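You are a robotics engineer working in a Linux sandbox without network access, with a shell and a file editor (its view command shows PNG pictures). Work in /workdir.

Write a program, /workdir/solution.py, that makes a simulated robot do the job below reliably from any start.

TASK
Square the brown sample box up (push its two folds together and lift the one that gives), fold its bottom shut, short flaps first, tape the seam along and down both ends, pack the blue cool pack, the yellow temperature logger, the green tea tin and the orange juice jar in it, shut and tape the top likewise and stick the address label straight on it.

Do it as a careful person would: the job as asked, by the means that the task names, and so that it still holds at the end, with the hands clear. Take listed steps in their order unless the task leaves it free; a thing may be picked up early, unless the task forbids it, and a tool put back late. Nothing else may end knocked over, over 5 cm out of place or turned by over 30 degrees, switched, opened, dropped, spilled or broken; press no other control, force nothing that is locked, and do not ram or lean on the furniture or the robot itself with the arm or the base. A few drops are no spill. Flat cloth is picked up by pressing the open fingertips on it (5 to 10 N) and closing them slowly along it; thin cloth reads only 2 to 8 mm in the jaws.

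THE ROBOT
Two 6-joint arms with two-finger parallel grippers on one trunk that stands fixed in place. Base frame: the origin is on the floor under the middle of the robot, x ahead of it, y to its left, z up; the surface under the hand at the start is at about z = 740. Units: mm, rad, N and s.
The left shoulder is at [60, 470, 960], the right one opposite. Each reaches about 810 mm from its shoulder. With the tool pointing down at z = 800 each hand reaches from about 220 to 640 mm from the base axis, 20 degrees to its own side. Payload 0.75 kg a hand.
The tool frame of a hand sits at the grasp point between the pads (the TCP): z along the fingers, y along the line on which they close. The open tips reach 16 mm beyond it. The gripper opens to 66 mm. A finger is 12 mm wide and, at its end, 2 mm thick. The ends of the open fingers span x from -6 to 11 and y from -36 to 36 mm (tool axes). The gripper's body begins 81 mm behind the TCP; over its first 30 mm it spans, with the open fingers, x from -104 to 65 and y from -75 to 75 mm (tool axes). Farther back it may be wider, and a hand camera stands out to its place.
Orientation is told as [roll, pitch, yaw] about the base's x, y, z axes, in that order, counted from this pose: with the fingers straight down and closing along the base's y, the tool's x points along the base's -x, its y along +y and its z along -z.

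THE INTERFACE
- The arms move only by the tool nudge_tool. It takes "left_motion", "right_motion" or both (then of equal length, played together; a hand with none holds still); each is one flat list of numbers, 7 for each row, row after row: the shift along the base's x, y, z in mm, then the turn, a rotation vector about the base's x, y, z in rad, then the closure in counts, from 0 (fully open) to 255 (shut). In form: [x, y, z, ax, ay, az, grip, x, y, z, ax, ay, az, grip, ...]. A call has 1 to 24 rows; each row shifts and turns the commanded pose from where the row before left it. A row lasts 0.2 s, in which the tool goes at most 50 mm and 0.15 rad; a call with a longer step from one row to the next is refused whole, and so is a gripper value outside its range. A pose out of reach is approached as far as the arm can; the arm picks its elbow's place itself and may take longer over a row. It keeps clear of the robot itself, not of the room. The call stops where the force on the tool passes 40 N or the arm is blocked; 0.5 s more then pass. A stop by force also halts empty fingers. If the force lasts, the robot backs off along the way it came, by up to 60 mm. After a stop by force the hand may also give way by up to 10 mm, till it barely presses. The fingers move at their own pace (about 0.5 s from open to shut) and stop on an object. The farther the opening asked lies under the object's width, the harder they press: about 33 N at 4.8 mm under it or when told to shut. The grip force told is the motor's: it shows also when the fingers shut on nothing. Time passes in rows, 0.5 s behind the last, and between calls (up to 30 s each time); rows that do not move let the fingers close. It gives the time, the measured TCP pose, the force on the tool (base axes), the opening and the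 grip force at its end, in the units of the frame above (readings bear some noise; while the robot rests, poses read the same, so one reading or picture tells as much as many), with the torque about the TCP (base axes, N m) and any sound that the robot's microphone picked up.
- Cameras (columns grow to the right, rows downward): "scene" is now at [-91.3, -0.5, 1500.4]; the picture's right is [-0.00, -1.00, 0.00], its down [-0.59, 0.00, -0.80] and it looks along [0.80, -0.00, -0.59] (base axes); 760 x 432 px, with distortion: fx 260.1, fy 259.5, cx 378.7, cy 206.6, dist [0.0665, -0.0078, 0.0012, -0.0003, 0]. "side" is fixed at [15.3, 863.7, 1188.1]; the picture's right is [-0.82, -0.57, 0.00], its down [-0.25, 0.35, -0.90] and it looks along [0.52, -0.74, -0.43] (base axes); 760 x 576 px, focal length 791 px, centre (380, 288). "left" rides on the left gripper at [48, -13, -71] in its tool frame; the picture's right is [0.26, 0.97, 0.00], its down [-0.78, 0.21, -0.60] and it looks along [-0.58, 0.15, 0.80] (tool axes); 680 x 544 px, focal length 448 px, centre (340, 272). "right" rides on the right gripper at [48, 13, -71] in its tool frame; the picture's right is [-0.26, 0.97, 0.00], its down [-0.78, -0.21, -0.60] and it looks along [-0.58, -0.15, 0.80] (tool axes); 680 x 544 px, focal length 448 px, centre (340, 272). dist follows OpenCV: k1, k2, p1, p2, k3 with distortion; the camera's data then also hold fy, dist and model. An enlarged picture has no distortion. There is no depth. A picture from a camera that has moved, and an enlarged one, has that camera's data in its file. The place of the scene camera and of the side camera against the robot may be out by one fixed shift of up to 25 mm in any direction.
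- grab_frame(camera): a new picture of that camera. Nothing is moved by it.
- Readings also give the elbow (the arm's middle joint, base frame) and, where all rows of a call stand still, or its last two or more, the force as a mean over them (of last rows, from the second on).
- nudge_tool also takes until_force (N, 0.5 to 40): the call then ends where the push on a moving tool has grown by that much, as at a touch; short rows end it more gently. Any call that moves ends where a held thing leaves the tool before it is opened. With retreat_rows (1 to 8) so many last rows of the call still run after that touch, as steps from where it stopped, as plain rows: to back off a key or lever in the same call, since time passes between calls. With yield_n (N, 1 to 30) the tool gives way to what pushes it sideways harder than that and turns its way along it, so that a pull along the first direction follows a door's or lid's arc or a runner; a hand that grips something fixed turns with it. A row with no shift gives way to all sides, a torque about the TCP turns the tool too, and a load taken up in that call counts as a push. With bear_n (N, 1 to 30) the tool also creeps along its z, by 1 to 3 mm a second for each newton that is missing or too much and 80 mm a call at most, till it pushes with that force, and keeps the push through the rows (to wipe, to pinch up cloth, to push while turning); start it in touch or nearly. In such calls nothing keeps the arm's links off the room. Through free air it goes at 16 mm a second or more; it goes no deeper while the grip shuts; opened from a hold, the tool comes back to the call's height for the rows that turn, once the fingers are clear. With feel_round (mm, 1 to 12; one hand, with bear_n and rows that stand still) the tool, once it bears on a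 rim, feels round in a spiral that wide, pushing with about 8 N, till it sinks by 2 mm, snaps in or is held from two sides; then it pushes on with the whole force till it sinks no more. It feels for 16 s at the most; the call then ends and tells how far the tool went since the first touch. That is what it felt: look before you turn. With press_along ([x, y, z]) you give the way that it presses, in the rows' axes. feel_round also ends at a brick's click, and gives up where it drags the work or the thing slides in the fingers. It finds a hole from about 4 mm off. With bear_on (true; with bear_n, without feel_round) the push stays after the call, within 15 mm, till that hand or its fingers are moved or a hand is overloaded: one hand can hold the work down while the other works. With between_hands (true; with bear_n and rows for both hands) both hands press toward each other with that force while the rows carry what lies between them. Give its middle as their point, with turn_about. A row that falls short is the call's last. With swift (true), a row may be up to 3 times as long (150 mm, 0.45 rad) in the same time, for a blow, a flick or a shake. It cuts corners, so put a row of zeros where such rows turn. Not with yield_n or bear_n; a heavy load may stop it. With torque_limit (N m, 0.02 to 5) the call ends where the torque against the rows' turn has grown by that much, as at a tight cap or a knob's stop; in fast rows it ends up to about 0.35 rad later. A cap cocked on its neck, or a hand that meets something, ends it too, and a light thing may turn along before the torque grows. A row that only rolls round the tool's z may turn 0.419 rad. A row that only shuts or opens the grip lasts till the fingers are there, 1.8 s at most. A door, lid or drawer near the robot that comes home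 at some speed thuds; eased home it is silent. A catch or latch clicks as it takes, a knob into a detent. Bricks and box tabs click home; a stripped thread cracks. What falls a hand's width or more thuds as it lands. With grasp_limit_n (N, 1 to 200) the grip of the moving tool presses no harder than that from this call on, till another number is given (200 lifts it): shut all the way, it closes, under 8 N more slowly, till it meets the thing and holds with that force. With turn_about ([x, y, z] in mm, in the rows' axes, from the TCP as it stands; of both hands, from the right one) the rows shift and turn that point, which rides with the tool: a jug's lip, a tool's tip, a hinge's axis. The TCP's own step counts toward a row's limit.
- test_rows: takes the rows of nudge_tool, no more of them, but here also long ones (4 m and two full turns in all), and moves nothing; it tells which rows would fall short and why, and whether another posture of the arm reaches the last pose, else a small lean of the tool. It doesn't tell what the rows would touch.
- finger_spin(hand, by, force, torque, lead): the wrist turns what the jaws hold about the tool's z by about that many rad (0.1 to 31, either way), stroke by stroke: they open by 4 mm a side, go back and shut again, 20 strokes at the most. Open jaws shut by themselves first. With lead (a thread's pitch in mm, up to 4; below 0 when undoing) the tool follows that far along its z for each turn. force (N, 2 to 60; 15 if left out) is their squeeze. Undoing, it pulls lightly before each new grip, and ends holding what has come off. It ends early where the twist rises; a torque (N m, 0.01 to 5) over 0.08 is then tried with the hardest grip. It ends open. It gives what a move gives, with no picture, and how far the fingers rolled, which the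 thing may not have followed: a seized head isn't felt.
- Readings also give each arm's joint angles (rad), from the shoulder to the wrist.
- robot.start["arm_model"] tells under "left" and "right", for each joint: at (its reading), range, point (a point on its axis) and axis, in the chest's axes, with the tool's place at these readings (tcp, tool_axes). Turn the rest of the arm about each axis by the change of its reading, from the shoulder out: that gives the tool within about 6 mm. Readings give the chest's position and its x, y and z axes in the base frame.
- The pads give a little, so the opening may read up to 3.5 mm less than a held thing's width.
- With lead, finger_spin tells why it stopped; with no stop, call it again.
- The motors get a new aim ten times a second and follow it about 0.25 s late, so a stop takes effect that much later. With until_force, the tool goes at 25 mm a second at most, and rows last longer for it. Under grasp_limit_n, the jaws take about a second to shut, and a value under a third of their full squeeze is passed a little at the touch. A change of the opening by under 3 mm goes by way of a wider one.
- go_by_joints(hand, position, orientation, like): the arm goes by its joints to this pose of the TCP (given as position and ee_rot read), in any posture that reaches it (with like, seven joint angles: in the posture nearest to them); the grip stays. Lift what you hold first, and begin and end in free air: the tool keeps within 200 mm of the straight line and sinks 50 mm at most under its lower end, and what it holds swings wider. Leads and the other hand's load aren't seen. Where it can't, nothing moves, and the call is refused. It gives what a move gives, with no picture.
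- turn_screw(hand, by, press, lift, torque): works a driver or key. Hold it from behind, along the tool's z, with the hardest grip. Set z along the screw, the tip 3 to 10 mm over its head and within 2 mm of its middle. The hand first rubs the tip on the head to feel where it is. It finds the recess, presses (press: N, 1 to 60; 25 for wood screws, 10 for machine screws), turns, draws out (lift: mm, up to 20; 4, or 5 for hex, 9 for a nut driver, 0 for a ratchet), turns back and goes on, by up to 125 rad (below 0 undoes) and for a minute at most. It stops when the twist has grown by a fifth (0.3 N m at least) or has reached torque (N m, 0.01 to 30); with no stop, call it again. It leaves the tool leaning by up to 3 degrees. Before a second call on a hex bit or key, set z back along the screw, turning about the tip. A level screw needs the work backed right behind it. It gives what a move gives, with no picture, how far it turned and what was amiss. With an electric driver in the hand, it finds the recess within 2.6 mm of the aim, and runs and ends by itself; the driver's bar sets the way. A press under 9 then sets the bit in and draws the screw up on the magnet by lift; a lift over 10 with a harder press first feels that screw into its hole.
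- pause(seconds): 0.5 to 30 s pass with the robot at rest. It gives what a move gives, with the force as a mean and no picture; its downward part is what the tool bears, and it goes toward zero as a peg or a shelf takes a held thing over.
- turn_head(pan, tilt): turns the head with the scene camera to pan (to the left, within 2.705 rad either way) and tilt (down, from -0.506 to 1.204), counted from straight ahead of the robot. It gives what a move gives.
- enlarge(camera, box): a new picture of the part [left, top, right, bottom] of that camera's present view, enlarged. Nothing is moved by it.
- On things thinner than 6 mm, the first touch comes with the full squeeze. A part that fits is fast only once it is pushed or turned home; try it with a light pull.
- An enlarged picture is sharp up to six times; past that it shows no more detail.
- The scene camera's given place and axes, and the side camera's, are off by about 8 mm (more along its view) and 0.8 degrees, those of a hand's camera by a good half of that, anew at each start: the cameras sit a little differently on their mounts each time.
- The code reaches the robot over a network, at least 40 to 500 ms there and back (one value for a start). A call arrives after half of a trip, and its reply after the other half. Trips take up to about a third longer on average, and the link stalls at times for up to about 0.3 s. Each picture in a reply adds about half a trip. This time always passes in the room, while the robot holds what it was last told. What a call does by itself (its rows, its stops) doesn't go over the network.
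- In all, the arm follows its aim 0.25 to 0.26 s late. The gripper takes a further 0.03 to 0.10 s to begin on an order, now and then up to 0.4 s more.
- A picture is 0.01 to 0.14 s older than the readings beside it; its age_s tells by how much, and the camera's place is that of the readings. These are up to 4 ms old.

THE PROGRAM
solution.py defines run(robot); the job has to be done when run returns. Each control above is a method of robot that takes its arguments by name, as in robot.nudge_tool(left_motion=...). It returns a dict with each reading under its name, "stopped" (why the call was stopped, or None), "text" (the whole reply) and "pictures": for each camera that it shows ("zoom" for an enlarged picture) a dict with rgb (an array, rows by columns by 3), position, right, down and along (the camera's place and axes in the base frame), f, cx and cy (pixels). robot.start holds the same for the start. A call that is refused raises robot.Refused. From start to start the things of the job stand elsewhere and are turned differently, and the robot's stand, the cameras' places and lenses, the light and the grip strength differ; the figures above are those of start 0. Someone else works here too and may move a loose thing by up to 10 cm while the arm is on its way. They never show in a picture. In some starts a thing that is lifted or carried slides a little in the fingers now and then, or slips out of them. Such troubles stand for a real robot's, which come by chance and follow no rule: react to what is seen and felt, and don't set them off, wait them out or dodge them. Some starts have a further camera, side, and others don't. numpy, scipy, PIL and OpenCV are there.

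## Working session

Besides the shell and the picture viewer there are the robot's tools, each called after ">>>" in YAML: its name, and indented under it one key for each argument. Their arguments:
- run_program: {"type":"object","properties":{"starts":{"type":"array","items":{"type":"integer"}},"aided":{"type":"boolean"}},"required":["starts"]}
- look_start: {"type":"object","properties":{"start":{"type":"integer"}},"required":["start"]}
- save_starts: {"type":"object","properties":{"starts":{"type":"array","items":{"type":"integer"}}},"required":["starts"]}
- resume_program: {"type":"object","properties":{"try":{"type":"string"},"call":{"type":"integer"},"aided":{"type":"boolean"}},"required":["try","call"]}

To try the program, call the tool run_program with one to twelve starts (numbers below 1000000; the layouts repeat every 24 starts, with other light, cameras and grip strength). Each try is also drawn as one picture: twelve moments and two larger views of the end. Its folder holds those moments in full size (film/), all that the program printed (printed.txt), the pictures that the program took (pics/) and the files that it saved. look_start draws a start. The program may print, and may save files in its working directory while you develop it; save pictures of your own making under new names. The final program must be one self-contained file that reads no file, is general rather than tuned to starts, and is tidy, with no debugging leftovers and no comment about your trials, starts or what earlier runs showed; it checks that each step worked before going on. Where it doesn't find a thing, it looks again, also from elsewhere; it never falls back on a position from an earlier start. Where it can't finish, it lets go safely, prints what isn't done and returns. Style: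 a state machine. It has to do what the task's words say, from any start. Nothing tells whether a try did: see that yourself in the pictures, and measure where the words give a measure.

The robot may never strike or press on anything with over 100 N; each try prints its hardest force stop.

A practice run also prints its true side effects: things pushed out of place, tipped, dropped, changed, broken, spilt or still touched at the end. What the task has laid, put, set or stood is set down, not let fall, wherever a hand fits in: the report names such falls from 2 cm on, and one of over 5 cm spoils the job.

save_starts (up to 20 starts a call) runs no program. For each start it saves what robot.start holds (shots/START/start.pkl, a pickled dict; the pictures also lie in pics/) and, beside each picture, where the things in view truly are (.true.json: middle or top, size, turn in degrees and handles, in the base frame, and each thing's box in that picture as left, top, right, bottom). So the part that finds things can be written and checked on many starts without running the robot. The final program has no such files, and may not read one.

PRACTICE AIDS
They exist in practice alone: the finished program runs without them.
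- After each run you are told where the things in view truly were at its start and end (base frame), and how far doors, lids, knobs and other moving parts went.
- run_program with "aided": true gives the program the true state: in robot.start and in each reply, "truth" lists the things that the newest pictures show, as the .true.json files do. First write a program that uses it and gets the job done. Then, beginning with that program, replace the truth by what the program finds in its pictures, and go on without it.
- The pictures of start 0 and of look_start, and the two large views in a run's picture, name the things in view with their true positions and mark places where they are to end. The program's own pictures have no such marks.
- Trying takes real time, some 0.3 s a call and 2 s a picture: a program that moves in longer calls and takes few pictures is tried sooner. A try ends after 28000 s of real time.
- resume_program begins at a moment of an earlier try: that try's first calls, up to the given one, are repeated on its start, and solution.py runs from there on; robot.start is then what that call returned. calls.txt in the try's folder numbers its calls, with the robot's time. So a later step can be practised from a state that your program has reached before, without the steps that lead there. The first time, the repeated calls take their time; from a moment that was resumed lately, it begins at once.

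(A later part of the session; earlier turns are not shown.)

```bash
cd /workdir && cat src/60_job.py
```

```text
# ---------------------------------------------------------------- looking, taking and carrying

class Bench:
    """What is known of the things on the table, and the handling that several steps of the job share."""

    def __init__(self, robot):
        self.rig = Rig(robot)
        self.left, self.right = self.arms = self.rig.arms
        self.box, self.gun, self.label, self.goods = Box(), tape_gun(), Label(), goods()
        self.loose = [*self.goods, self.gun, self.label]
        self.held = None

    def neighbours(self, but=None):
        return [block for thing in self.loose if thing is not but and thing.frame is not None for block in thing.blocks()]

    def clearance(self, poses, but=None):
        """How far a hand at these poses stays from the loose things."""
        centres = np.vstack([place(T, HAND_BALLS[:, :3]) for T in poses])
        radii = np.tile(HAND_BALLS[:, 3], len(poses))
        return min(((block.distance(centres) - radii).min() for block in self.neighbours(but)), default=100.0)

    def masked(self, view, thing):
        """Marks where the other things are in a picture, so that they are not taken for this one."""
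        mask = np.zeros(view.rgb.shape[:2], np.uint8)
        for other in (self.box, self.gun, self.goods[-1]):
            if other is not thing and other in (self.box, *self.loose) and other.frame is not None:
                for part in other.parts(other.shape):
                    points = place(inverse(view.pose) @ other.frame, part)
                    if points[:, 2].min() > 20:
                        paint(mask, view.pixels(points), 1)
        view.shaded = cv2.dilate(mask, np.ones((5, 5), np.uint8)) > 0
        return view

    def close_up(self, points, margin=35):
        return self.rig.head_view(np.vstack([points + margin * way for way in (X, Y, -X, -Y)]))

    def search_views(self):
        """Pictures of the table: from the head, again with the hands out of the way, then from the hands."""
        yield table_view(self.rig)
        self.hands_away()
        yield table_view(self.rig)
        for arm in self.arms:
            for x, y in ((330, 330), (250, 560), (480, 470), (430, 130)):
                self.swing({arm: shift(x, arm.sign * y, 1090) @ turn(Y, 12) @ DOWN})
                yield self.rig.hand_view(arm)
            self.swing({arm: rest_pose(arm)})

    def see(self, thing, arm=None):
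        """Measures a thing afresh, with a hand's camera or the head's; gives how far off it was thought to be."""
        before = None if thing.frame is None else thing.points()
        if before is not None:
            view = self.masked(self.rig.hand_view(arm) if arm else self.close_up(before), thing)
            if self.accept(thing, thing.fit([view], thing.frame)):
                return np.linalg.norm(thing.points() - before, axis=1).mean()
        for view in self.search_views():
            if self.accept(thing, thing.spot(self.masked(view, thing))):
                self.accept(thing, thing.fit([self.masked(self.close_up(thing.points()), thing)], thing.frame))
                return np.inf
        raise Trouble("I cannot find the " + thing.name)

    @staticmethod
    def accept(thing, fit):
        agreement, frame, shape = fit
        if agreement > 0.5:
            thing.frame, thing.shape = on_table(*frame[:2, 3], wrap(heading(frame[:, 0]) - 10, thing.period) + 10), shape
        return agreement > 0.5

    def swing(self, goals):
        self.rig.obstacles = [] if self.box.frame is None else self.box.blocks()
        self.rig.swing(goals)

    def hands_away(self):
        self.swing({arm: rest_pose(arm) for arm in self.arms})

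    def approach(self, path_for, arms=None):
        """Brings hands to the starts of their paths, and lays these out anew from where the box then stands."""
        def paths():
            return {arm: path_for(arm.sign) for arm in arms or self.arms}

        for _ in range(3):
            self.swing(paths())
            if self.see(self.box) < 15:
                return paths()
        raise Trouble("the box does not stay where I saw it")

    def follow(self, paths, first, last=None, **options):
        self.rig.move({arm: path[first:last] for arm, path in paths.items()}, **options)

    def carry(self, course, station, squeeze=6.0):
        """Takes the box by its end walls between both hands, along a course to a station."""
        def path_for(sign):
            holds = course(self.box, sign, station)
            (first, before), (last, after) = [(B @ shift(0, sign * 22, 0) @ hold, B @ shift(0, sign * 40, 0) @ hold)
                                              for B, hold in (holds[0], holds[-1])]
            return [raised(before, 60), first, *(B @ hold for B, hold in holds), last, raised(after, 60)]

        def inward(i):
            line = unit(place(paths[self.right][i], TIP) - place(paths[self.left][i], TIP))
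            return {arm: arm.sign * squeeze * line for arm in self.arms}

        self.left.opening = self.right.opening = 52
        paths = self.approach(path_for)
        self.follow(paths, 1, 2, free=True)
        self.rig.settle(*self.arms, within=2.5)
        self.follow(paths, 2, 3, speed=40)
        self.rig.press(inward(2))
        for i in range(3, len(paths[self.left]) - 2):
            if np.linalg.norm(place(self.left.now, TIP) - place(self.right.now, TIP)) < 2 * END - 20:
                raise Trouble("the box is not between my hands")
            self.left.push, self.right.push = inward(i).values()
            self.follow(paths, i, i + 1, speed=80, rest=0)
        self.rig.press({arm: np.zeros(3) for arm in self.arms})
        self.box.frame = station
        self.follow(paths, -2, speed=70)

    def pick(self, arm, thing, grips, width, opening):
        """Takes a thing from the table with the handiest of these grips."""
        def path(grip):
            T = thing.frame @ grip
            return [raised(T @ shift(20, 0, -70), 30), T @ shift(0, 0, -40), T]

        def handiness(grip):
            return min(arm.ease(path(grip))[0] * 100, self.clearance(path(grip)[1:], thing), 15)

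        arm.opening = opening
        self.see(thing)
        for _ in range(4):
            grip = max(grips, key=handiness)
            self.swing({arm: path(grip)})
            frame = thing.frame
            if self.see(thing, arm) < 12:
                break
        else:
            raise Trouble("the %s does not stay where I saw it" % thing.name)
        thing.frame = thing.frame @ turn(Z, round(heading((inverse(thing.frame) @ frame)[:, 0]) / thing.period) * thing.period)
        self.rig.move({arm: path(grip)[1]}, free=True)
        self.rig.settle(arm, within=2.5)
        self.rig.move({arm: path(grip)[2]}, speed=60)
        self.rig.jaws({arm: 0}, 5)
        if abs(arm.width - width) > 5:
            self.rig.jaws({arm: opening})
            raise Trouble("I did not get hold of the " + thing.name)
        self.held = Hold(arm, thing, inverse(thing.frame) @ arm.now, thing.frame, width)
        self.loose.remove(thing)

    def lift(self, weight, height):
        hold = self.held
        balls = [(*place(inverse(hold.grip), part.mean(0)), np.ptp(part, axis=0).max() / 2) for part in hold.thing.solids]
        hold.arm.load, hold.arm.load_balls = (weight, np.mean(balls, axis=0)[:3]), np.array(balls)
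        self.rig.move({hold.arm: raised(hold.arm.goal, height)}, speed=80)
        hold.check()

    def see_held(self):
        """Measures how the held thing sits in the fingers."""
        hold = self.held
        hold.check()
        guess = hold.arm.now @ inverse(hold.grip)
        views = [self.close_up(place(guess, np.vstack(hold.thing.solids))), self.rig.hand_view(hold.arm)]
        agreement, frame, _ = hold.thing.fit(views, guess, IN_HAND)
        if agreement > 0.4:
            hold.grip = inverse(frame) @ hold.arm.now

    def set_down(self, frame):
        """Lowers the held thing to this frame from above it, and lets it go."""
        hold, arm = self.held, self.held.arm
        T = frame @ hold.grip
        self.rig.move({arm: raised(T, -1.5)}, speed=50)
        hold.check()
        self.unload()
        self.rig.jaws({arm: min(arm.width + 14, OPENING)})
        hold.thing.frame = frame
        self.rig.move({arm: T @ shift(0, 0, -35)}, speed=60)

    def unload(self):
        arm, self.held = self.held.arm, None
        arm.load, arm.load_balls, arm.push_point = (0.0, np.zeros(3)), np.zeros((0, 4)), TIP

    def put_back(self):
        hold = self.held
        self.swing({hold.arm: [raised(hold.home @ hold.grip, height) for height in (110, 0)]})
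        self.see_held()
        self.rig.move({hold.arm: raised(hold.home @ hold.grip, 20)}, free=True)
        self.set_down(hold.home)
        self.loose.append(hold.thing)
        self.rig.move({hold.arm: raised(hold.arm.goal, 70)})

    def station(self, yaw):
        """A place for the upright box that both hands reach and that has room round it."""
        def merit(at):
            free = min((block.distance(vec(*at, TABLE + 10)) for block in self.neighbours()), default=300)
            return min(free, 185) - 0.3 * np.hypot(at[0] - 372, at[1] - 10)

        return on_table(*max(itertools.product(range(352, 393, 10), range(-50, 51, 10)), key=merit), yaw)

    def bring_box(self, yaw):
        """Sees to it that the upright box stands at its station, turned so far."""
        for _ in range(3):
            self.see(self.box)
            station = self.station(yaw)
            off = inverse(station) @ self.box.frame
            if np.linalg.norm(off[:3, 3]) < 22 and abs(heading(off[:, 0])) < 5:
                return
            self.carry(shifting, station, 9.0 if self.box.stage == "top" else 6.0)
        raise Trouble("I cannot bring the box to its place")


class Hold:
    """A thing in a hand: the tool's pose in the thing's frame, and where the thing was taken from."""

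    def __init__(self, arm, thing, grip, home, width):
        self.arm, self.thing, self.grip, self.home, self.width = arm, thing, grip, home, width

    def check(self):
        if self.arm.width < self.width - 8:
            raise Trouble("the %s slipped out of my fingers" % self.thing.name)


# ---------------------------------------------------------------- the job

PACKING = (                     # place across the box, height over its floor, yaw; grip height and lean; width, weight
    (-5, 0, 90, 21, 20, 54, 1.4), (-5, 24, 90, 20, 20, 40, 0.6), (57, 0, 180, 26, 30, 54, 0.8), (-62, 0, 0, 33, 24, 44, 1.2))


class Job(Bench):
    """The state machine: each state is a method that gives the name of the next."""

    def __init__(self, robot):
        super().__init__(robot)
        self.state = "survey"

    def survey(self):
        self.hands_away()
        self.rig.face_table()
        flat = spot_flat_box(table_view(self.rig))
        if flat is None:
            raise Trouble("I cannot find the flat box")
        self.box.frame = calibrate(self.rig, flat) @ shift(0, WIDTH / 2, 0)
        view = table_view(self.rig)
        for thing in self.loose[::-1]:
            if not self.accept(thing, thing.spot(self.masked(view, thing))):
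                self.see(thing)
        return "make_room"

    def squaring_merit(self, frame):
        """How well both hands get at the flat box if it lies in this frame."""
        box = Box()
        box.frame, box.shape = frame @ shift(0, -SLIDE - 40, 0), vec(80, 0, 0, 0, 0)
        merits = []
        for arm in self.arms:
            poses = [on_fold(frame, arm.sign, *how) for how in ((2, 5), (50, 0), (90, 0))]
            poses += [raised(poses[0], 100), raised(box.centre @ shift(0, arm.sign * 40, 0) @ on_end(arm.sign, 12, 90, 28), 80)]
            poses += [astride_corner(frame, 131)] * (arm is self.right)
            merits += [self.clearance(poses) - 3, min(590 - np.linalg.norm(place(T, -HAND * Z) - arm.shoulder) for T in poses)]
        return np.minimum([*merits, 2 * (19 - abs(heading(frame[:, 0])))], 0).sum()

    def make_room(self):
        """Slides the flat box to where there is room for the fingers beside its folds."""
        def room_round(frame):
            points = place(frame @ shift(0, -WIDTH / 2, 0), outline)
            return min(block.distance(points).min() for block in self.neighbours())

        self.see(self.box)
        start, outline = self.box.frame, flat_box_edges(False).points[::3]
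        middle, yaw = place(start, (0, -WIDTH / 2, 0)), heading(start[:, 0])
        least, best = min(room_round(start) - 2, 5), (self.squaring_merit(start) + 3, None)
        for x, y, angle in itertools.product(range(-120, 61, 20), range(-50, 51, 10), (0, -yaw / 3, -yaw * 2 / 3, -6, 6)):
            effort, frame = 0.03 * np.hypot(x, y) + 0.1 * abs(angle), shift(x, y, 0) @ turn(Z, angle, middle) @ start
            if -effort > best[0] and middle[0] + x > 330 and min(map(room_round, between(start, frame, 3))) > least:
                best = max(best, (self.squaring_merit(frame) - effort, frame), key=lambda pair: pair[0])
        if best[1] is not None:
            self.left.opening = self.right.opening = 50
            paths = self.approach(lambda sign: [on_flat_box(self.box.frame, sign, 100), on_flat_box(self.box.frame, sign),
                                                on_flat_box(best[1], sign), on_flat_box(best[1], sign, 100)])
            self.follow(paths, 1, 2, speed=80)
            self.rig.press({arm: -4 * Z for arm in self.arms})
            self.follow(paths, 2, 3, speed=50, rate=15)
            self.rig.press({arm: np.zeros(3) for arm in self.arms})
            self.follow(paths, 3)
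            self.box.frame = best[1]
            self.see(self.box)
        return "square_up"

    def square_up(self):
        box, rig, left, right = self.box, self.rig, self.left, self.right
        left.opening = right.opening = OPENING
        paths = self.approach(lambda sign: [raised(on_fold(box.frame, sign, 2, 5), height) for height in (100, 14, 0)]
                              + [on_fold(box.frame, sign, 2)])
        frame, along = box.frame, box.frame[:3, 1]
        self.follow(paths, 1, 2, speed=70, free=True)
        rig.settle(left, right)
        self.follow(paths, 2, speed=30)
        rig.press({left: -20 * along, right: 20 * along})
        for first, last, force in ((2, 6, 20), (6, 15, 15), (15, 55, 5), (55, 95, 3)):
            left.push, right.push = -force * along, force * unit(along * (LENGTH + WIDTH * cos(last)) - Z * WIDTH * sin(last) / 2)
            angles = np.linspace(first, last, (last - first) // 3 + 1)[1:]
            rig.move({arm: [on_fold(frame, arm.sign, angle) for angle in angles] for arm in self.arms}, speed=15 if last < 20 else 50)
        left.push, right.push = np.zeros(3), -2 * Z
        rig.move({left: [pose(along * out + Z * up) @ left.goal for out, up in ((25, 25), (100, 100), (180, 160))],
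                  right: astride_corner(frame, 92)}, speed=80)
        rig.move({right: [astride_corner(frame, angle) for angle in range(95, 135, 4)]}, speed=60)
        right.push = np.zeros(3)
        rig.move({right: [astride_corner(frame, angle, (131 - angle) * 0.4) for angle in range(127, 84, -4)]
                  + [pose(50 * Z - 60 * along) @ astride_corner(frame, 85, 20)]}, speed=60)
        box.frame, box.shape, box.play = frame @ shift(0, -SLIDE - 40, 0), vec(80, 0, 0, 0, 0), vec(20, 0, 0, 0, 0)
        self.see(box)
        return "stand_up"

    def stand_up(self):
        self.carry(standing_up, self.station(0))
        self.box.stage, self.box.shape, self.box.play = "bottom", vec(88, 0, 0, 0, 0), vec(10, 0, 0, 0, 0)
        self.see(self.box)
        return "fold_short_flaps"

    def fold_short_flaps(self):
        """Folds them far past level, so that they lie level once they have sprung back."""
        box = self.box
        self.bring_box(0)
        self.left.opening = self.right.opening = 20
        paths = self.approach(lambda sign: [raised(on_short_flap(box.centre, sign, -35), 50)]
                              + [on_short_flap(box.centre, sign, angle) for angle in range(-20, 171, 10)])
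        self.follow(paths, 1, 2, free=True)
        self.follow(paths, 2, speed=70)
        self.rig.move({arm: path[:11:-1] + [raised(path[10], 100)] for arm, path in paths.items()})
        box.shape[3:] = 88
        return "fold_long_flaps"

    def fold_long_flaps(self):
        box = self.box
        self.bring_box(TAPING_YAW)
        self.left.opening = self.right.opening = 0
        angles = np.linspace(box.shape[1:3].min() - 18, 90, 14)
        paths = self.approach(lambda sign: [raised(on_long_flap(box.centre, sign, angles[0] - 20), 60)]
                              + [on_long_flap(box.centre, sign, angle) for angle in angles])
        self.follow(paths, 1, 2, free=True)
        self.follow(paths, 2, speed=60)
        self.rig.press({arm: -7 * Z for arm in self.arms})
        self.left.push = self.right.push = np.zeros(3)
        self.rig.move({arm: path[:7:-1] + [raised(path[6], 70)] for arm, path in paths.items()}, speed=70)
        box.shape[1:3], box.play[1:3] = 47, 20
        return "hold_shut"

    def hold_shut(self):
        box, left = self.box, self.left
        left.opening = OPENING
        self.swing({self.right: rest_pose(self.right)})
        paths = self.approach(lambda sign: [astride_seam(box.top, height) for height in (110, 80, 4)], [left])
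        self.follow(paths, 1, 2, free=True)
        self.rig.settle(left)
        self.follow(paths, 2, speed=50)
        self.rig.press({left: -14 * Z})
        box.shape[1:], box.play[1:] = 90, 0
        self.see(box)
        return "take_gun"

    def take_gun(self):
        self.pick(self.right, self.gun, [GUN_GRIP], 22, 50)
        self.lift(4.3, 150)
        self.right.load_balls = np.vstack([self.right.load_balls, (*place(inverse(self.held.grip), ROLLER - 15 * X), 35)])
        return "tape"

    def roller(self):
        """Where the gun's roller is: along the seam and over it."""
        return place(inverse(self.box.top) @ self.right.now @ inverse(self.held.grip), ROLLER)[::2]

    def roll(self, *stops, push=(0, 0), **options):
        """Leads the roller through stops (along the seam, over it, the handle's slope), pushing along and up."""
        self.right.push = self.box.top[:3, ::2] @ push
        self.rig.move({self.right: [gun_at(self.box.top, *stop) @ self.held.grip for stop in stops]}, **options)
        self.held.check()

    def steer(self, along, height, slope):
        """Brings the roller, with the tape dragging on it, just to this place; gives how far it had to aim off."""
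        off = np.zeros(3)
        for _ in range(5):
            self.roll(off + (along, height, slope), speed=40)
            miss = (along, height) - self.roller()
            if np.abs(miss).max() < 2:
                break
            off[:2] += 0.8 * miss
        return off

    def tape(self):
        box, rig, left, right = self.box, self.rig, self.left, self.right
        course = ((-175, 40, 100), (-160, -52, 120), (-110, 12, 100), (0, 12, 80), (112, 12, 45), (140, -60, 30))
        self.swing({right: [gun_at(box.top, *stop) @ self.held.grip for stop in course]})
        self.see_held()
        right.push_point = place(inverse(self.held.grip), ROLLER)
        self.roll((-160, -52, 120), free=True)
        rig.settle(right)
        self.roll((-OFF_END, -52, 120), speed=40)
        rig.press({right: 7.5 * box.top[:3, 0]})
        self.roll((-OFF_END, 0, 115), push=(7.5, 0), speed=35)
        self.roll((-OFF_END, 20, 105), (-114, 20, 100), speed=40)
        self.roll((-112, 12, 100), push=(0, -5), speed=30)
        self.roll((-15, 12, 85), push=(2, -5), speed=50)
        left.push = np.zeros(3)
        rig.move({left: [raised(left.goal, 40), shift(0, 80, 110) @ left.goal]}, speed=80)
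        self.swing({left: [beside_seam(box.top, height) for height in (50, 0)]})
        rig.move({left: beside_seam(box.top, 4)}, speed=50)
        rig.press({left: -12 * Z})
        self.roll((40, 12, 70), (112, 12, 45), push=(2, -5), speed=50)
        self.roll((126, 16, 38), speed=40)
        self.steer(OFF_END + 5, 8, 32)
        off = self.steer(OFF_END + 3, -7, 30)
        rig.press({right: -8.5 * box.top[:3, 0]})
        self.roll(off + (OFF_END, -52, 30), push=(-7.5, 0), speed=30)
        self.roll((OFF_END + 15, -55, 30), (175, -20, 45), (175, 60, 65), (150, 100, 75), speed=70)
        left.push = np.zeros(3)
        rig.move({left: shift(0, 40, 90) @ left.goal})
        return "return_gun"

    def return_gun(self):
        self.put_back()
        return "check_tape"

    def check_tape(self):
        self.hands_away()
        self.see(self.box)
        top = self.box.top
        way = top[:3, :3] @ (146, -130, -130)
        eye = aim(place(top, (-270, 130, 80)), way, np.cross(way, Z))
        self.swing({self.right: max(([eye @ turn(Z, roll) @ inverse(self.right.mount)] for roll in (-90, 90)),
                                    key=lambda path: self.right.ease(path)[0])})
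        self.rig.hand_view(self.right)
        return "turn_over" if self.box.stage == "bottom" else "stick_label"

    def turn_over(self):
        self.bring_box(0)
        self.carry(turning_over, self.station(0))
        self.box.stage, self.box.shape, self.box.play = "top", vec(90, 0, 0, 0, 0), vec(4, 5, 5, 5, 5)
        self.see(self.box)
        return "spread_flaps"

    def spread_flaps(self):
        """Bends the long flaps outward to let the hand in."""
        box = self.box
        self.bring_box(0)
        self.left.opening = self.right.opening = 0
        paths = self.approach(lambda sign: [raised(inside_long_flap(box.centre, sign, 10), 70)]
                              + [inside_long_flap(box.centre, sign, angle) for angle in range(10, -81, -10)])
        self.follow(paths, 1, 2, free=True)
        self.follow(paths, 2, speed=60)
        self.rig.move({arm: path[:2:-1] + path[:1] for arm, path in paths.items()}, speed=90)
        box.shape[1:3], box.play[1:3] = -30, 20
        self.hands_away()
        self.see(box)
        return "pack"

    def pack(self):
        box, left = self.box, self.left
        thing, (across, height, yaw, *how, width, weight) = next(pair for pair in zip(self.goods, PACKING) if pair[0] in self.loose)
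        self.pick(left, thing, [turn(Z, angle) @ item_grip(*how) for angle in range(0, 360, thing.period)], width, OPENING)
        self.held.grip = turn(Z, -round(heading(self.held.grip[:, 0]) / thing.period) * thing.period) @ self.held.grip
        self.lift(weight, 110)

        def spot():
            return box.centre @ shift(across, 0, FLOOR + height) @ turn(Z, yaw)

        self.approach(lambda sign: [shift(0, 70, 195 - height) @ spot() @ self.held.grip, spot() @ self.held.grip], [left])
        self.see_held()
        above = raised(box.centre @ shift(-across / 8, 0, 0) @ inverse(box.centre) @ spot(), 75) @ self.held.grip
        self.rig.move({left: [shift(0, 15, 55) @ above, above]}, free=True)
        self.rig.settle(left)
        self.rig.move({left: raised(spot(), 48) @ self.held.grip}, speed=50)
        self.set_down(spot())
        self.rig.move({left: [shift(0, 15, 100) @ left.goal, shift(0, 70, 180) @ left.goal]})
        self.rig.hand_view(left)
        return "fold_short_flaps" if thing is self.goods[-1] else "pack"

    def stick_label(self):
        box, rig, left, right = self.box, self.rig, self.left, self.right

        def spot():
            return box.centre @ shift(-45, 0, TOP) @ turn(Z, -90)

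        def pad(x, y, height):
            return tips(spot(), (x, y, height), (0, -cos(50), -sin(50)), X)

        self.pick(right, self.label, [label_grip(bearing) for bearing in (60, 75, 90)], 0, 44)
        grip = shift(0, 0, -LABEL_HEIGHT) @ self.held.grip
        rig.move({right: [self.label.frame @ shift(-back, 0, LABEL_HEIGHT + up) @ grip for back, up in ((15, 15), (30, 130))]}, speed=50)
        left.opening = 50
        self.approach(lambda sign: [pad(20, 60, 120), pad(20, 5, 0)] if sign > 0 else [raised(spot(), over) @ grip for over in (110, 0)])
        rig.move({right: raised(spot(), 90) @ grip}, free=True)
        rig.settle(right)
        rig.move({right: raised(spot(), 4) @ grip}, speed=40)
        rig.move({left: [pad(20, 5, 30), pad(20, 5, 4)]}, speed=70)
        rig.press({left: -10 * Z})
        rig.jaws({right: 10}, 5)
        self.unload()
        rig.move({right: pose(-55 * unit(right.goal[:3, 2] * (1, 1, 0))) @ right.goal}, speed=30)
        rig.move({right: raised(right.goal, 90)})
        self.swing({right: rest_pose(right)})
        for x, y in ((-20, -22), (-20, 22), (20, 22), (20, -22)):
            left.push = np.zeros(3)
            rig.move({left: [raised(left.goal, 25), pad(x, y, 25), pad(x, y, 4)]}, speed=70)
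            rig.press({left: -7 * Z})
        left.push = np.zeros(3)
        rig.move({left: raised(left.goal, 80)})
        self.hands_away()
        self.see(box)
        return "done"
```

```bash
cd /workdir && cat src/10_geometry.py src/20_arm.py src/55_paths.py
```

```text
"""Makes up the brown sample box, packs it, tapes it shut and labels it.

Lengths are in mm, angles in degrees unless they belong to joints, poses are 4 x 4 matrices.
"""
import itertools

import cv2
import numpy as np
from scipy import ndimage
from scipy.optimize import least_squares
from scipy.spatial.distance import cdist
from scipy.spatial.transform import Rotation

# ---------------------------------------------------------------- geometry

X, Y, Z = np.eye(3)
TABLE = 740.0


class Trouble(Exception):
    """A step did not work out."""


def vec(*values):
    return np.array(values, float)


def unit(v):
    return np.asarray(v, float) / np.linalg.norm(v)


def pose(position=(0, 0, 0), axes=np.eye(3)):
    T = np.eye(4)
    T[:3, :3], T[:3, 3] = axes, position
    return T


def shift(x, y, z):
    return pose((x, y, z))


def spin(rotvec):
    return cv2.Rodrigues(np.asarray(rotvec, float))[0]


def rotvec_of(axes):
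    return Rotation.from_matrix(axes).as_rotvec()


def turn(axis, degrees, about=(0, 0, 0)):
    R = spin(unit(axis) * np.radians(degrees))
    return pose(np.asarray(about) - R @ about, R)


def twist(six):
    """The pose given by a shift and a rotation vector in degrees."""
    return pose(six[:3], spin(np.radians(six[3:6])))


def inverse(T):
    return pose(-T[:3, :3].T @ T[:3, 3], T[:3, :3].T)


def place(T, points):
    return np.asarray(points, float) @ T[:3, :3].T + T[:3, 3]


def step(A, B):
    """The shift and the rotation vector (rad), in base axes, that lead from A to B."""
    return np.r_[B[:3, 3] - A[:3, 3], rotvec_of(B[:3, :3] @ A[:3, :3].T)]


def stepped(A, six):
    return pose(A[:3, 3] + six[:3], spin(six[3:]) @ A[:3, :3])


def aim(position, along, closing):
    """The tool pose with the fingers pointing `along` and the tool's y nearest to `closing`."""
    z = unit(along)
    x = unit(np.cross(closing, z))
    return pose(position, np.column_stack([x, np.cross(z, x), z]))


def on_table(x, y, yaw, height=0.0):
    return shift(x, y, TABLE + height) @ turn(Z, yaw)


def heading(v):
    return np.degrees(np.arctan2(v[1], v[0]))


def wrap(degrees, period=360.0):
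    return (degrees + period / 2) % period - period / 2


def sin(degrees):
    return np.sin(np.radians(degrees))


def cos(degrees):
    return np.cos(np.radians(degrees))


def between(A, B, count):
    """So many poses on the straight way from A to B, the last being B."""
    return [stepped(A, step(A, B) * (i + 1) / count) for i in range(count)]


class Block:
    """A cuboid about the origin of a frame."""

    def __init__(self, frame, half):
        self.frame, self.half = frame, np.asarray(half, float)

    def distance(self, points):
        beyond = np.abs(place(inverse(self.frame), points)) - self.half
        return np.linalg.norm(np.maximum(beyond, 0), axis=-1) + np.minimum(beyond.max(-1), 0)

    def corners(self):
        return place(self.frame, self.half * list(itertools.product((-1, 1), repeat=3)))


DOWN = turn(Y, 180)
HALF_TURN = turn(Z, 180)
# ---------------------------------------------------------------- the arms

SHOULDER = vec(60, -470, 960)
UPPER_ARM, UPPER_ARM_BEND, FOREARM, HAND = 305.85, 0.196, 300.0, 199.8
JOINT_LOW = vec(-2.95, -1.75, 0.42, -2.95, -1.75, -2.95)
JOINT_HIGH = vec(2.95, 1.17, 3.0, 2.95, 2.12, 2.95)
DEAD_BAND = np.radians([0.17, 1.12, 0.4, 0.18, 0.25, 0.25])
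DROOP = np.radians([0.3, 0.22, 0.16, 0.4, 0.4, 2.0])            # rad per N m of the arm's own weight
SOFTNESS = np.radians([0.36, 0.5, 0.19, 0.7, 0.32, 4.2])        # rad per N m of a load
SWEEP = vec(500, 500, 400, 200, 220, 100)                       # mm that the hand goes for one rad
OPENING = 66.0
TIP = vec(4, 0, 16)                                             # middle of the fingertips, tool axes
HAND_BALLS = np.array([(x, s * y, z, radius) for s in (1, -1) for x, y, z, radius in (
    (4, 30, 6, 10), (8, 40, -20, 18), (10, 45, -52, 24), (0, 50, -100, 30), (52, 6, -78, 15), (-82, 6, -102, 27),
    (0, 8, -135, 38), (0, 8, -195, 40))], float)
CLUTTER = Block(on_table(0, 0, 0), (2000, 2000, 78))             # all that lies about on the table
SURROUNDINGS = [CLUTTER, Block(shift(0, 0, 740), (190, 2000, 100)), Block(shift(-130, 0, 1200), (90, 90, 600)),
                Block(shift(1000, 0, 740), (240, 2000, 400))]


def about_z(a):
    return np.array([[np.cos(a), -np.sin(a), 0], [np.sin(a), np.cos(a), 0], [0, 0, 1]])


def about_y(a):
    return np.array([[np.cos(a), 0, np.sin(a)], [0, 1, 0], [-np.sin(a), 0, np.cos(a)]])


def room(track):
    """How far (rad) the joints stay from their ends along a track; below zero it is out of reach."""
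    track = np.atleast_2d(track)
    wraps = np.abs(np.diff(track, axis=0)).max(initial=0) > np.pi
    return -1.0 if wraps else min((track - JOINT_LOW).min(), (JOINT_HIGH - track).min())


def gap(balls, others):
    return (cdist(balls[:, :3], others[:, :3]) - balls[:, 3:] - others[:, 3]).min()


class Arm:
    """One arm: its kinematics, how its readings are off, and how its soft joints trail a command."""

    def __init__(self, side, start):
        self.side = side
        self.sign = 1 if side == "left" else -1
        self.mirror = np.diag([1.0, -self.sign, 1.0, 1.0])
        self.shoulder = place(self.mirror, SHOULDER)
        self.offsets = np.zeros(6)
        self.stand = np.eye(4)
        self.load, self.load_balls = (0.0, np.zeros(3)), np.zeros((0, 4))
        self.push, self.pushing, self.push_point = np.zeros(3), np.zeros(3), TIP
        self.read(start)
        self.told_mount = inverse(self.told) @ camera_pose(start["pictures"][side])
        self.mount = self.told_mount
        self.opening = min(self.width, OPENING)
        self.aim_joints = self.joints
        self.lead = np.zeros(6)
        self.bias = np.zeros(6)
        self.command = self.command_for(self.joints, self.lead)

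    def read(self, reply):
        side = self.side
        axes = Rotation.from_euler("xyz", reply[side + "_ee_rot"]).as_matrix()
        self.told = pose(reply[side + "_position"], axes) @ DOWN
        self.joints = np.delete(np.array(reply[side + "_joint angles"], float), 2)
        self.width = reply[side + "_grip_width"]
        self.force = np.array(reply[side + "_contact_force"], float)

    def set_errors(self, errors):
        """Joint offsets (6), the shoulder's shift and tilt (5), the camera's seat (6)."""
        self.offsets = np.radians(errors[:6])
        self.stand = pose(self.shoulder) @ twist(np.r_[errors[6:11], 0]) @ pose(-self.shoulder)
        self.mount = self.told_mount @ twist(errors[11:17])

    @staticmethod
    def links(q):
        """Elbow, wrist, joint axes and tool axes of a right arm."""
        waist = about_z(q[0])
        fore = waist @ about_y(q[1] + q[2])
        rolled = fore @ about_z(q[3])
        tool = rolled @ about_y(q[4]) @ about_z(q[5])
        elbow = SHOULDER + UPPER_ARM * (waist @ about_y(q[1] + UPPER_ARM_BEND))[:, 2]
        axes = np.array([Z, waist[:, 1], waist[:, 1], fore[:, 2], rolled[:, 1], tool[:, 2]])
        return elbow, elbow + FOREARM * fore[:, 2], axes, tool

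    def ideal_pose(self, q):
        _, wrist, _, tool = self.links(q)
        return self.mirror @ pose(wrist + HAND * tool[:, 2], tool) @ self.mirror

    def ideal_joints(self, T, near=None):
        """Of the wrist's two postures this takes the one nearest to `near`, else the one bent forward."""
        T = self.mirror @ T @ self.mirror
        wrist = T[:3, 3] - HAND * T[:3, 2] - SHOULDER
        bend = np.arccos(np.clip((wrist @ wrist - UPPER_ARM ** 2 - FOREARM ** 2) / (2 * UPPER_ARM * FOREARM), -1, 1))
        waist = np.arctan2(wrist[1], wrist[0])
        lean = (np.arctan2(np.hypot(*wrist[:2]), wrist[2])
                - np.arctan2(FOREARM * np.sin(bend), UPPER_ARM + FOREARM * np.cos(bend)))
        W = (about_z(waist) @ about_y(lean + bend)).T @ T[:3, :3]
        postures = [vec(waist, lean - UPPER_ARM_BEND, bend + UPPER_ARM_BEND, np.arctan2(s * W[1, 2], s * W[0, 2]),
                        s * np.arccos(np.clip(W[2, 2], -1, 1)), np.arctan2(s * W[2, 1], -s * W[2, 0])) for s in (1, -1)]
        return postures[near is not None and int(np.cos(postures[0][3] - near[3]) < 0)]

    def pose_at(self, q):
        return self.stand @ self.ideal_pose(q + self.offsets)

    def joints_for(self, T, near=None):
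        return self.ideal_joints(inverse(self.stand) @ T, near) - self.offsets

    def track(self, poses, near):
        """The joints along a path that sets out from the posture `near`."""
        return list(itertools.accumulate(poses, lambda q, T: self.joints_for(T, q), initial=near))[1:]

    def postures(self, T):
        q = self.joints_for(T)
        return q, self.joints_for(T, q + np.pi)

    def ease(self, path):
        """How well the arm can follow a path (below zero: not at all), and the posture to begin it in."""
        poses = path[:1] + [T for A, B in zip(path, path[1:]) for T in between(A, B, 4)]
        rated = []
        for q in self.postures(path[0]):
            track = np.array(self.track(poses, q))
            score = min(room(track), np.abs(track[:, 4]).min() / 1.5, 0.3)
            rated.append((score * (1 - 0.04 * np.abs(q - self.aim_joints).sum()) if score > 0 else score, q))
        return max(rated, key=lambda pair: pair[0])

    def balls(self, q):
        """Balls (x, y, z, radius) that cover the hand, its load and the forearm."""
        elbow, wrist, _, _ = self.links(q)
        hand = np.vstack([HAND_BALLS, self.load_balls])
        return np.column_stack([np.vstack([place(self.pose_at(q), hand[:, :3]), place(self.mirror, np.linspace(wrist, elbow, 6))]),
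                                np.r_[hand[:, 3], [32] * 6]])

    def fingers(self):
        """The corners of each finger, in the tool's axes."""
        sections = (((-1.5, 9), (0, 2), 16), ((-12, 32), (0, 22), -45))
        return [[(x, s * (self.width / 2 + y), z) for xs, ys, z in sections for x in xs for y in ys] for s in (1, -1)]

    def corrected(self, told, joints):
        return self.pose_at(joints) @ inverse(self.ideal_pose(joints)) @ told

    @property
    def now(self):
        return self.corrected(self.told, self.joints)

    @property
    def goal(self):
        return self.pose_at(self.aim_joints)

    def sag(self, q):
        """How far the joints give under the arm's weight, its load and what it pushes with."""
        elbow, wrist, axes, tool = self.links(q)
        pivots = np.array([SHOULDER, SHOULDER, elbow, wrist, wrist, wrist])
        hand = pose(wrist + HAND * tool[:, 2], tool) @ self.mirror

        def torque(force, at, joints=6):
            return (np.cross(at - pivots, force) * axes).sum(1) * (np.arange(6) < joints) / 1000

        own = (torque(-7.8 * Z, 0.35 * SHOULDER + 0.65 * elbow, 2) + torque(-6.9 * Z, (elbow + wrist) / 2, 3)
               + torque(-6.4 * Z, wrist + tool @ vec(-12, 0, 70)))
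        weight, centre = self.load
        return DROOP * own + SOFTNESS * (torque(-weight * Z, place(hand, centre))
                                         + torque(-place(self.mirror, self.pushing), place(hand, self.push_point)))

    def command_for(self, q, lead):
        """The command that brings the joints to q in spite of their friction and their load."""
        T = self.ideal_pose(q)
        T = stepped(T, step(self.ideal_pose(q + self.sag(q) - lead), T))
        return pose(T[:3, 3] + self.bias[:3], T[:3, :3] @ spin(self.bias[3:]))

    def learn_bias(self, gain):
        """Takes up what the arm, at rest in free air, is off its aim; gives that in mm and degrees."""
        miss = step(self.told, self.ideal_pose(self.aim_joints))
        self.bias += gain * np.r_[miss[:3], self.told[:3, :3].T @ miss[3:]]
        return np.linalg.norm(miss[:3]), np.degrees(np.linalg.norm(miss[3:]))

    def row_to(self, q):
        self.lead = np.clip(self.lead + 6 * (q - self.aim_joints), -DEAD_BAND, DEAD_BAND)
        self.aim_joints = q
        self.pushing = self.pushing + (self.push - self.pushing) / max(1.0, np.linalg.norm(self.push - self.pushing) / 4)
        row = step(self.command, self.command_for(q, self.lead))
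        row /= max(1.0, np.linalg.norm(row[:3]) / 49.5, np.linalg.norm(row[3:]) / 0.149)
        self.command = stepped(self.command, row)
        return [*map(float, row), float(np.clip(255 * (1 - self.opening / OPENING), 0, 255))]

    def restart(self):
        """After a stop the command lies where the arm stands."""
        self.aim_joints, self.lead = self.joints, np.zeros(6)
        self.push = self.pushing = np.zeros(3)
        self.command = self.command_for(self.joints, self.lead)


class Rig:
    """The robot: moves the arms along true poses and takes pictures with true camera poses."""

    def __init__(self, robot):
        self.robot = robot
        self.left, self.right = Arm("left", robot.start), Arm("right", robot.start)
        self.arms = (self.left, self.right)
        self.head = robot.start["pictures"]["scene"]
        self.head_error = np.eye(4)
        self.obstacles = []
        self.heard = []

    def call(self, name, **arguments):
        try:
            reply = getattr(self.robot, name)(**arguments)
        except self.robot.Refused as refusal:
            raise Trouble("the robot refused: %s" % refusal) from None
        if "left_position" in reply:
            for arm in self.arms:
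                arm.read(reply)
        self.heard.append(str(reply.get("heard", "")))
        return reply

    def play(self, tracks, free, **options):
        """Plays a list of joint angles for each arm, one to a row."""
        count = max(map(len, tracks.values()))
        size = -(-count // -(-count // 24))
        for first in range(0, count, size):
            rows = {arm.side + "_motion": [number for i in range(first, min(first + size, count))
                                           for number in arm.row_to(track[min(i, len(track) - 1)])]
                    for arm, track in tracks.items()}
            reply = self.call("nudge_tool", **rows, **options)
            if reply["stopped"] or "out of reach" in reply["text"]:
                for arm in tracks:
                    arm.restart()
                raise Trouble("the arm was stopped: %s" % (reply["stopped"] or "out of reach"))
            if free:
                for arm in tracks:
                    arm.learn_bias(0.6)
        for arm in tracks:
            arm.aim_joints = arm.joints_for(arm.goal, arm.joints)

    def move(self, paths, speed=120.0, rate=35.0, free=False, rest=1, **options):
        """Moves in straight lines through poses; `paths` maps each arm to a pose or a list of poses.

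        With `free` nothing is touched on the way, so that what an arm is off can be corrected.
        """
        paths = {arm: [arm.goal] + (path if isinstance(path, list) else [path]) for arm, path in paths.items()}
        legs = max(map(len, paths.values())) - 1
        paths = {arm: path + path[-1:] * (legs + 1 - len(path)) for arm, path in paths.items()}
        steps = {arm: [step(a, b) for a, b in zip(path, path[1:])] for arm, path in paths.items()}
        seconds = [max(max(np.linalg.norm(s[i][:3]) / speed, np.degrees(np.linalg.norm(s[i][3:])) / rate, 1e-3)
                       for s in steps.values()) for i in range(legs)]
        seconds = [np.ceil(s / 0.2) * 0.2 if s > 0.15 else s for s in seconds]
        ends = np.r_[0, np.cumsum(seconds)]
        marks = np.interp(np.linspace(0, ends[-1], int(np.ceil(ends[-1] / 0.2 - 1e-6)) + 1)[1:], ends, range(legs + 1))
        tracks = {}
        for arm, path in paths.items():
            poses = [stepped(path[i], steps[arm][i] * (mark - i))
                     for mark, i in zip(marks, np.minimum(marks.astype(int), legs - 1))]
            tracks[arm] = arm.track(poses + poses[-1:] * rest, arm.aim_joints)
            if room([arm.aim_joints] + tracks[arm]) < min(0.0, room(arm.aim_joints)):
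                raise Trouble("the %s arm does not reach" % arm.side)
        self.play(tracks, free, **options)

    def route(self, arm, goal, others):
        """Postures, one to a row, that lead to the posture `goal` clear of the scene and of the balls `others`."""
        def clearance(q):
            balls = arm.balls(q)
            return min(gap(balls, others), *((block.distance(balls[:, :3]) - balls[:, 3]).min()
                                             for block in SURROUNDINGS + self.obstacles))

        def fine(corners):
            return np.vstack([np.linspace(a, b, 2 + int(np.abs((b - a) * SWEEP).max() / 20)) for a, b in zip(corners, corners[1:])])

        def worst(postures):
            gone = np.r_[0, np.cumsum(np.abs(np.diff(postures, axis=0) * SWEEP).max(1))]
            wanted = np.minimum(20, np.minimum(ends[0] + 0.1 * gone, ends[1] + 0.1 * (gone[-1] - gone)) - 4)
            return min(clearance(q) - least for q, least in zip(postures, wanted))

        start, dice = arm.aim_joints, np.random.default_rng(0)
        ends = clearance(start), clearance(goal)
        detours = [[]]
        for size in np.linspace(0.15, 1, 30):
            away = np.r_[dice.uniform((-0.7, -0.9, -0.5), (0.2, -0.2, 0.5)), dice.uniform(-0.4, 0.4, 3)] * size
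            detours += [[(start + goal) / 2 + away], [start + away, goal + away]]
        for vias in detours:
            postures = fine([start, *(np.clip(q, JOINT_LOW, JOINT_HIGH) for q in vias), goal])
            if worst(postures) >= 0:
                poses = [arm.ideal_pose(q) for q in postures]
                rows = np.cumsum([0] + [max(np.linalg.norm(s[:3]) / 42, np.linalg.norm(s[3:]) / 0.135, np.abs(d).max() / 0.2, 1e-3)
                                        for s, d in zip(map(step, poses, poses[1:]), np.diff(postures, axis=0))])
                marks = np.linspace(0, rows[-1], int(np.ceil(rows[-1])) + 1)[1:]
                return [*np.column_stack([np.interp(marks, rows, joint) for joint in postures.T]), goal]
        raise Trouble("the %s arm finds no free way" % arm.side)

    def swing(self, goals):
        """Goes by the joints through free air. A goal is a pose, or a path: the arm gets ready to follow it."""
        tracks = {}
        for arm, goal in goals.items():
            score, q = arm.ease(goal) if isinstance(goal, list) else (room(arm.joints_for(goal)), arm.joints_for(goal))
            if score < 0:
                raise Trouble("the %s arm does not reach" % arm.side)
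            other = self.left if arm is self.right else self.right
            track = self.route(arm, q, other.balls(tracks[other][-1] if tracks else other.aim_joints))
            flips = q[4] * arm.aim_joints[4] < 0
            if tracks and (flips or gap(np.vstack([*map(arm.balls, track)]), np.vstack([*map(other.balls, tracks[other])])) < 30):
                self.play(tracks, True)
                tracks = {}
            tracks[arm] = self.straighten_through(arm, track) if flips else track
        self.play(tracks, True)

    def straighten_through(self, arm, track):
        """Follows a track past the place where the wrist is straight, which rows cannot pass; gives the rest."""
        bends = np.array(track)[:, 4] * np.sign(track[-1][4])
        before, after = np.argmax(bends > -0.2), np.argmax(bends >= min(0.2, bends[-1]))
        if before:
            self.play({arm: track[:before]}, False)
        arm.aim_joints, arm.lead, arm.bias = track[after], np.zeros(6), np.zeros(6)
        arm.command = arm.command_for(arm.aim_joints, arm.lead)
        reply = self.call("go_by_joints", hand=arm.side, position=arm.command[:3, 3].tolist(),
                          orientation=Rotation.from_matrix((arm.command @ DOWN)[:3, :3]).as_euler("xyz").tolist(),
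                          like=np.insert(arm.aim_joints, 2, 0.0).tolist())
        if reply["stopped"] or np.abs(arm.joints - arm.aim_joints).max() > 0.8:
            arm.restart()
            raise Trouble("the %s wrist did not turn over" % arm.side)
        return track[after:]

    def settle(self, *arms, within=1.5):
        """Corrects arms that stand in free air till they are at their goals."""
        for _ in range(4):
            misses = {arm: step(arm.now, arm.goal) for arm in arms}
            off = [arm for arm, miss in misses.items()
                   if np.linalg.norm(miss[:3]) > within or np.linalg.norm(miss[3:]) > within / 150]
            if not off:
                return
            self.play({arm: [arm.aim_joints] * 2 for arm in off}, True)

    def jaws(self, openings, rows=4, **options):
        for arm, opening in openings.items():
            arm.opening = opening
        self.play({arm: [arm.aim_joints] * rows for arm in openings}, False, **options)

    def press(self, forces):
        """Makes arms push with these forces (N) where they stand, till told otherwise."""
        for arm, force in forces.items():
            arm.push = np.asarray(force, float)
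        rows = 2 + int(max(np.linalg.norm(arm.push - arm.pushing) for arm in forces) / 4)
        self.play({arm: [arm.aim_joints] * rows for arm in forces}, False)

    def hand_view(self, arm):
        picture = self.call("grab_frame", camera=arm.side)["pictures"][arm.side]
        view = View(picture)
        view.joints, view.told = arm.joints, view.pose @ inverse(arm.told_mount)
        view.pose = arm.corrected(view.told, view.joints) @ arm.mount
        view.hidden = finger_mask(arm, view, 10) > 0
        return view

    def face_table(self):
        self.call("turn_head", pan=0.0, tilt=0.9)
        self.head = self.call("grab_frame", camera="scene")["pictures"]["scene"]

    def head_view(self, points):
        """An enlarged picture from the head that shows all these points."""
        whole = View(self.head)
        pixels = whole.project(points)
        size = vec(*whole.rgb.shape[1::-1])
        half = size / 2 * min(1.0, (np.ptp(pixels, axis=0) / size).max() * 1.06)
        middle = np.clip((pixels.min(0) + pixels.max(0)) / 2, half, size - half)
        box = [int(round(v)) for v in (*(middle - half), *(middle + half))]
        view = View(self.call("enlarge", camera="scene", box=box)["pictures"]["zoom"])
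        view.told = view.pose
        view.pose = self.head_error @ view.told
        view.hidden = robot_mask(self.arms, view) > 0
        return view
# ---------------------------------------------------------------- where the hands go

SLIDE = 115.0                   # how far the box is slid to the right while it is squared
TAPING_YAW = 58.0
OFF_END = END + 12              # where the middle of the gun's roller is while it rolls on an end wall
GUN_GRIP = aim((2, 0, 31), -Z, -Y)


def tips(frame, at, along, closing, point=TIP):
    """The tool pose that puts a point of the fingertips at a place given in `frame`."""
    return frame @ aim(at, along, closing) @ pose(-point)


def raised(T, height):
    return shift(0, 0, height) @ T


def on_flat_box(frame, sign, height=0.0):
    return tips(frame, (-20, sign * 150 - WIDTH / 2, 7 + height), (sin(15), 0, -cos(15)), Y)


def on_fold(frame, sign, angle, back=0.0):
    """A hand on the lying box when its corners have opened to `angle`: the left bars, the right lifts its fold."""
    frame = frame @ shift(0, sign * back - min(SLIDE, WIDTH * (1 - cos(angle))), 0)
    if sign > 0:
        steep = min(88, 130 - angle)
        return tips(frame, (0, LENGTH / 2 + 2, np.interp(angle, (20, 80), (0, 6))), (0, -cos(steep), -sin(steep)), X, vec(-1.3, 0, 16))
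    steep = np.interp(angle, (15, 90), (80, 35))
    out, off = np.interp(angle, (15, 40, 90), (170, 165, 150)), np.interp(angle, (2, 30, 90), (8, 6, 3))
    at = (0, -LENGTH / 2 - out * cos(angle) - off * sin(angle), 3.7 + out * sin(angle) - off * cos(angle))
    return tips(frame, at, (0, cos(steep), -sin(steep)), Y, vec(4, -33, 16))


def astride_corner(frame, angle, back=0.0):
    """The open right hand astride the upper corner of the lying box."""
    depth = (33 * cos(angle / 2) - 3.7) / sin(angle / 2) - back
    along = vec(0, cos(angle / 2), -sin(angle / 2))
    return tips(frame, vec(0, -SLIDE - LENGTH / 2 - WIDTH * cos(angle), 3.7 + WIDTH * sin(angle)) + depth * along, along, Y)


def on_end(sign, height, roll, lean):
    """Fingertips on an end wall, in the box's axes. At no roll they stand side by side and a lean points them down."""
    return tips(shift(0, sign * END, height) @ turn(Y, roll), (0, 0, 0), (0, -sign * cos(lean), -sin(lean)), sign * X)


def standing_up(box, sign, station):
    """This and the next two give a list of the box's poses on its way, each with a hand's hold on it."""
    lifted, upright = raised(box.centre, 90), raised(station, HALF_TUBE - 1)
    poses = [box.centre, lifted, *between(lifted, raised(upright, 40), 3), upright]
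    return [(B, on_end(sign, 12, 90, lean)) for B, lean in zip(poses, (28, 28, 20, 12, 4, 4))]


def shifting(box, sign, station):
    lift = 15 if box.stage == "bottom" else 0
    first, last = box.centre, station @ box.middle(box.shape)
    poses = [first, raised(first, lift), *between(raised(first, lift), raised(last, lift), 3), raised(last, -1)]
    return [(B, on_end(1, 25, 220, -65) if sign > 0 else on_end(-1, 22, -54, 54)) for B in poses]


def turning_over(box, sign, station):
    poses = [box.centre] + [raised(station, 178) @ turn(Y, angle) for angle in range(0, -181, -30)]
    poses.append(raised(poses[-1], TOP - 179))
    return [(B, on_end(sign, -15, 180, lean)) for B, lean in zip(poses, (-35, -35, -15, 0, 0, 0, 15, 35, 35))]


def flap_point(hinge, angle, length, off):
    """How far out and up a point beside a flap's outer face lies when the flap is folded in by `angle`."""
    return hinge[0] - length * sin(angle) + off * cos(angle), hinge[1] + length * cos(angle) + off * sin(angle)


def on_short_flap(centre, sign, angle):
    out, up = flap_point(SHORT_HINGE, angle, 70, 3)
    steep = np.interp(angle, (0, 90, 150), (50, 70, 90))
    return tips(centre, (0, sign * (out - 2), up), (0, -sign * cos(steep), -sin(steep)), -sign * X, vec(-1.3, 0, 16))


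def on_long_flap(centre, sign, angle):
    out, up = flap_point(LONG_HINGE, angle, np.interp(angle, (40, 90), (68, 62)), 6)
    return tips(centre @ shift(sign * out, 0, up) @ turn(Z, 25), (0, 0, 0), (-sign * cos(52), 0, -sin(52)), sign * Y)


def inside_long_flap(centre, sign, angle):
    out, up = flap_point(LONG_HINGE, angle, 62, -6)
    return tips(centre, (sign * out, sign * 10, up), (sign * np.interp(-angle, (0, 60), (0, 0.3)), -sign * 0.5, -0.87), sign * X)


def astride_seam(top, height):
    return tips(top, (40, 0, height), (-cos(55), 0, -sin(55)), Y)


def beside_seam(top, height):
    return tips(top, (-10, -68, height), (0, cos(45), -sin(45)), -X)


def gun_at(top, along, height, slope):
    """The gun's frame with its roller over the seam and its handle rising by `slope` from the way it goes."""
    nose = vec(-cos(slope), 0, -sin(slope))
    return top @ pose((along, 0, height), np.column_stack([nose, np.cross(Y, nose), Y])) @ pose(-ROLLER)


def item_grip(height, lean):
    return aim((0, 0, height), (-sin(lean), 0, -cos(lean)), -Y)


def label_grip(bearing):
    """A pinch on the label's overhanging corner."""
    return tips(np.eye(4), (-42, -21, LABEL_HEIGHT), (cos(35) * cos(bearing), cos(35) * sin(bearing), -sin(35)), Z)
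```

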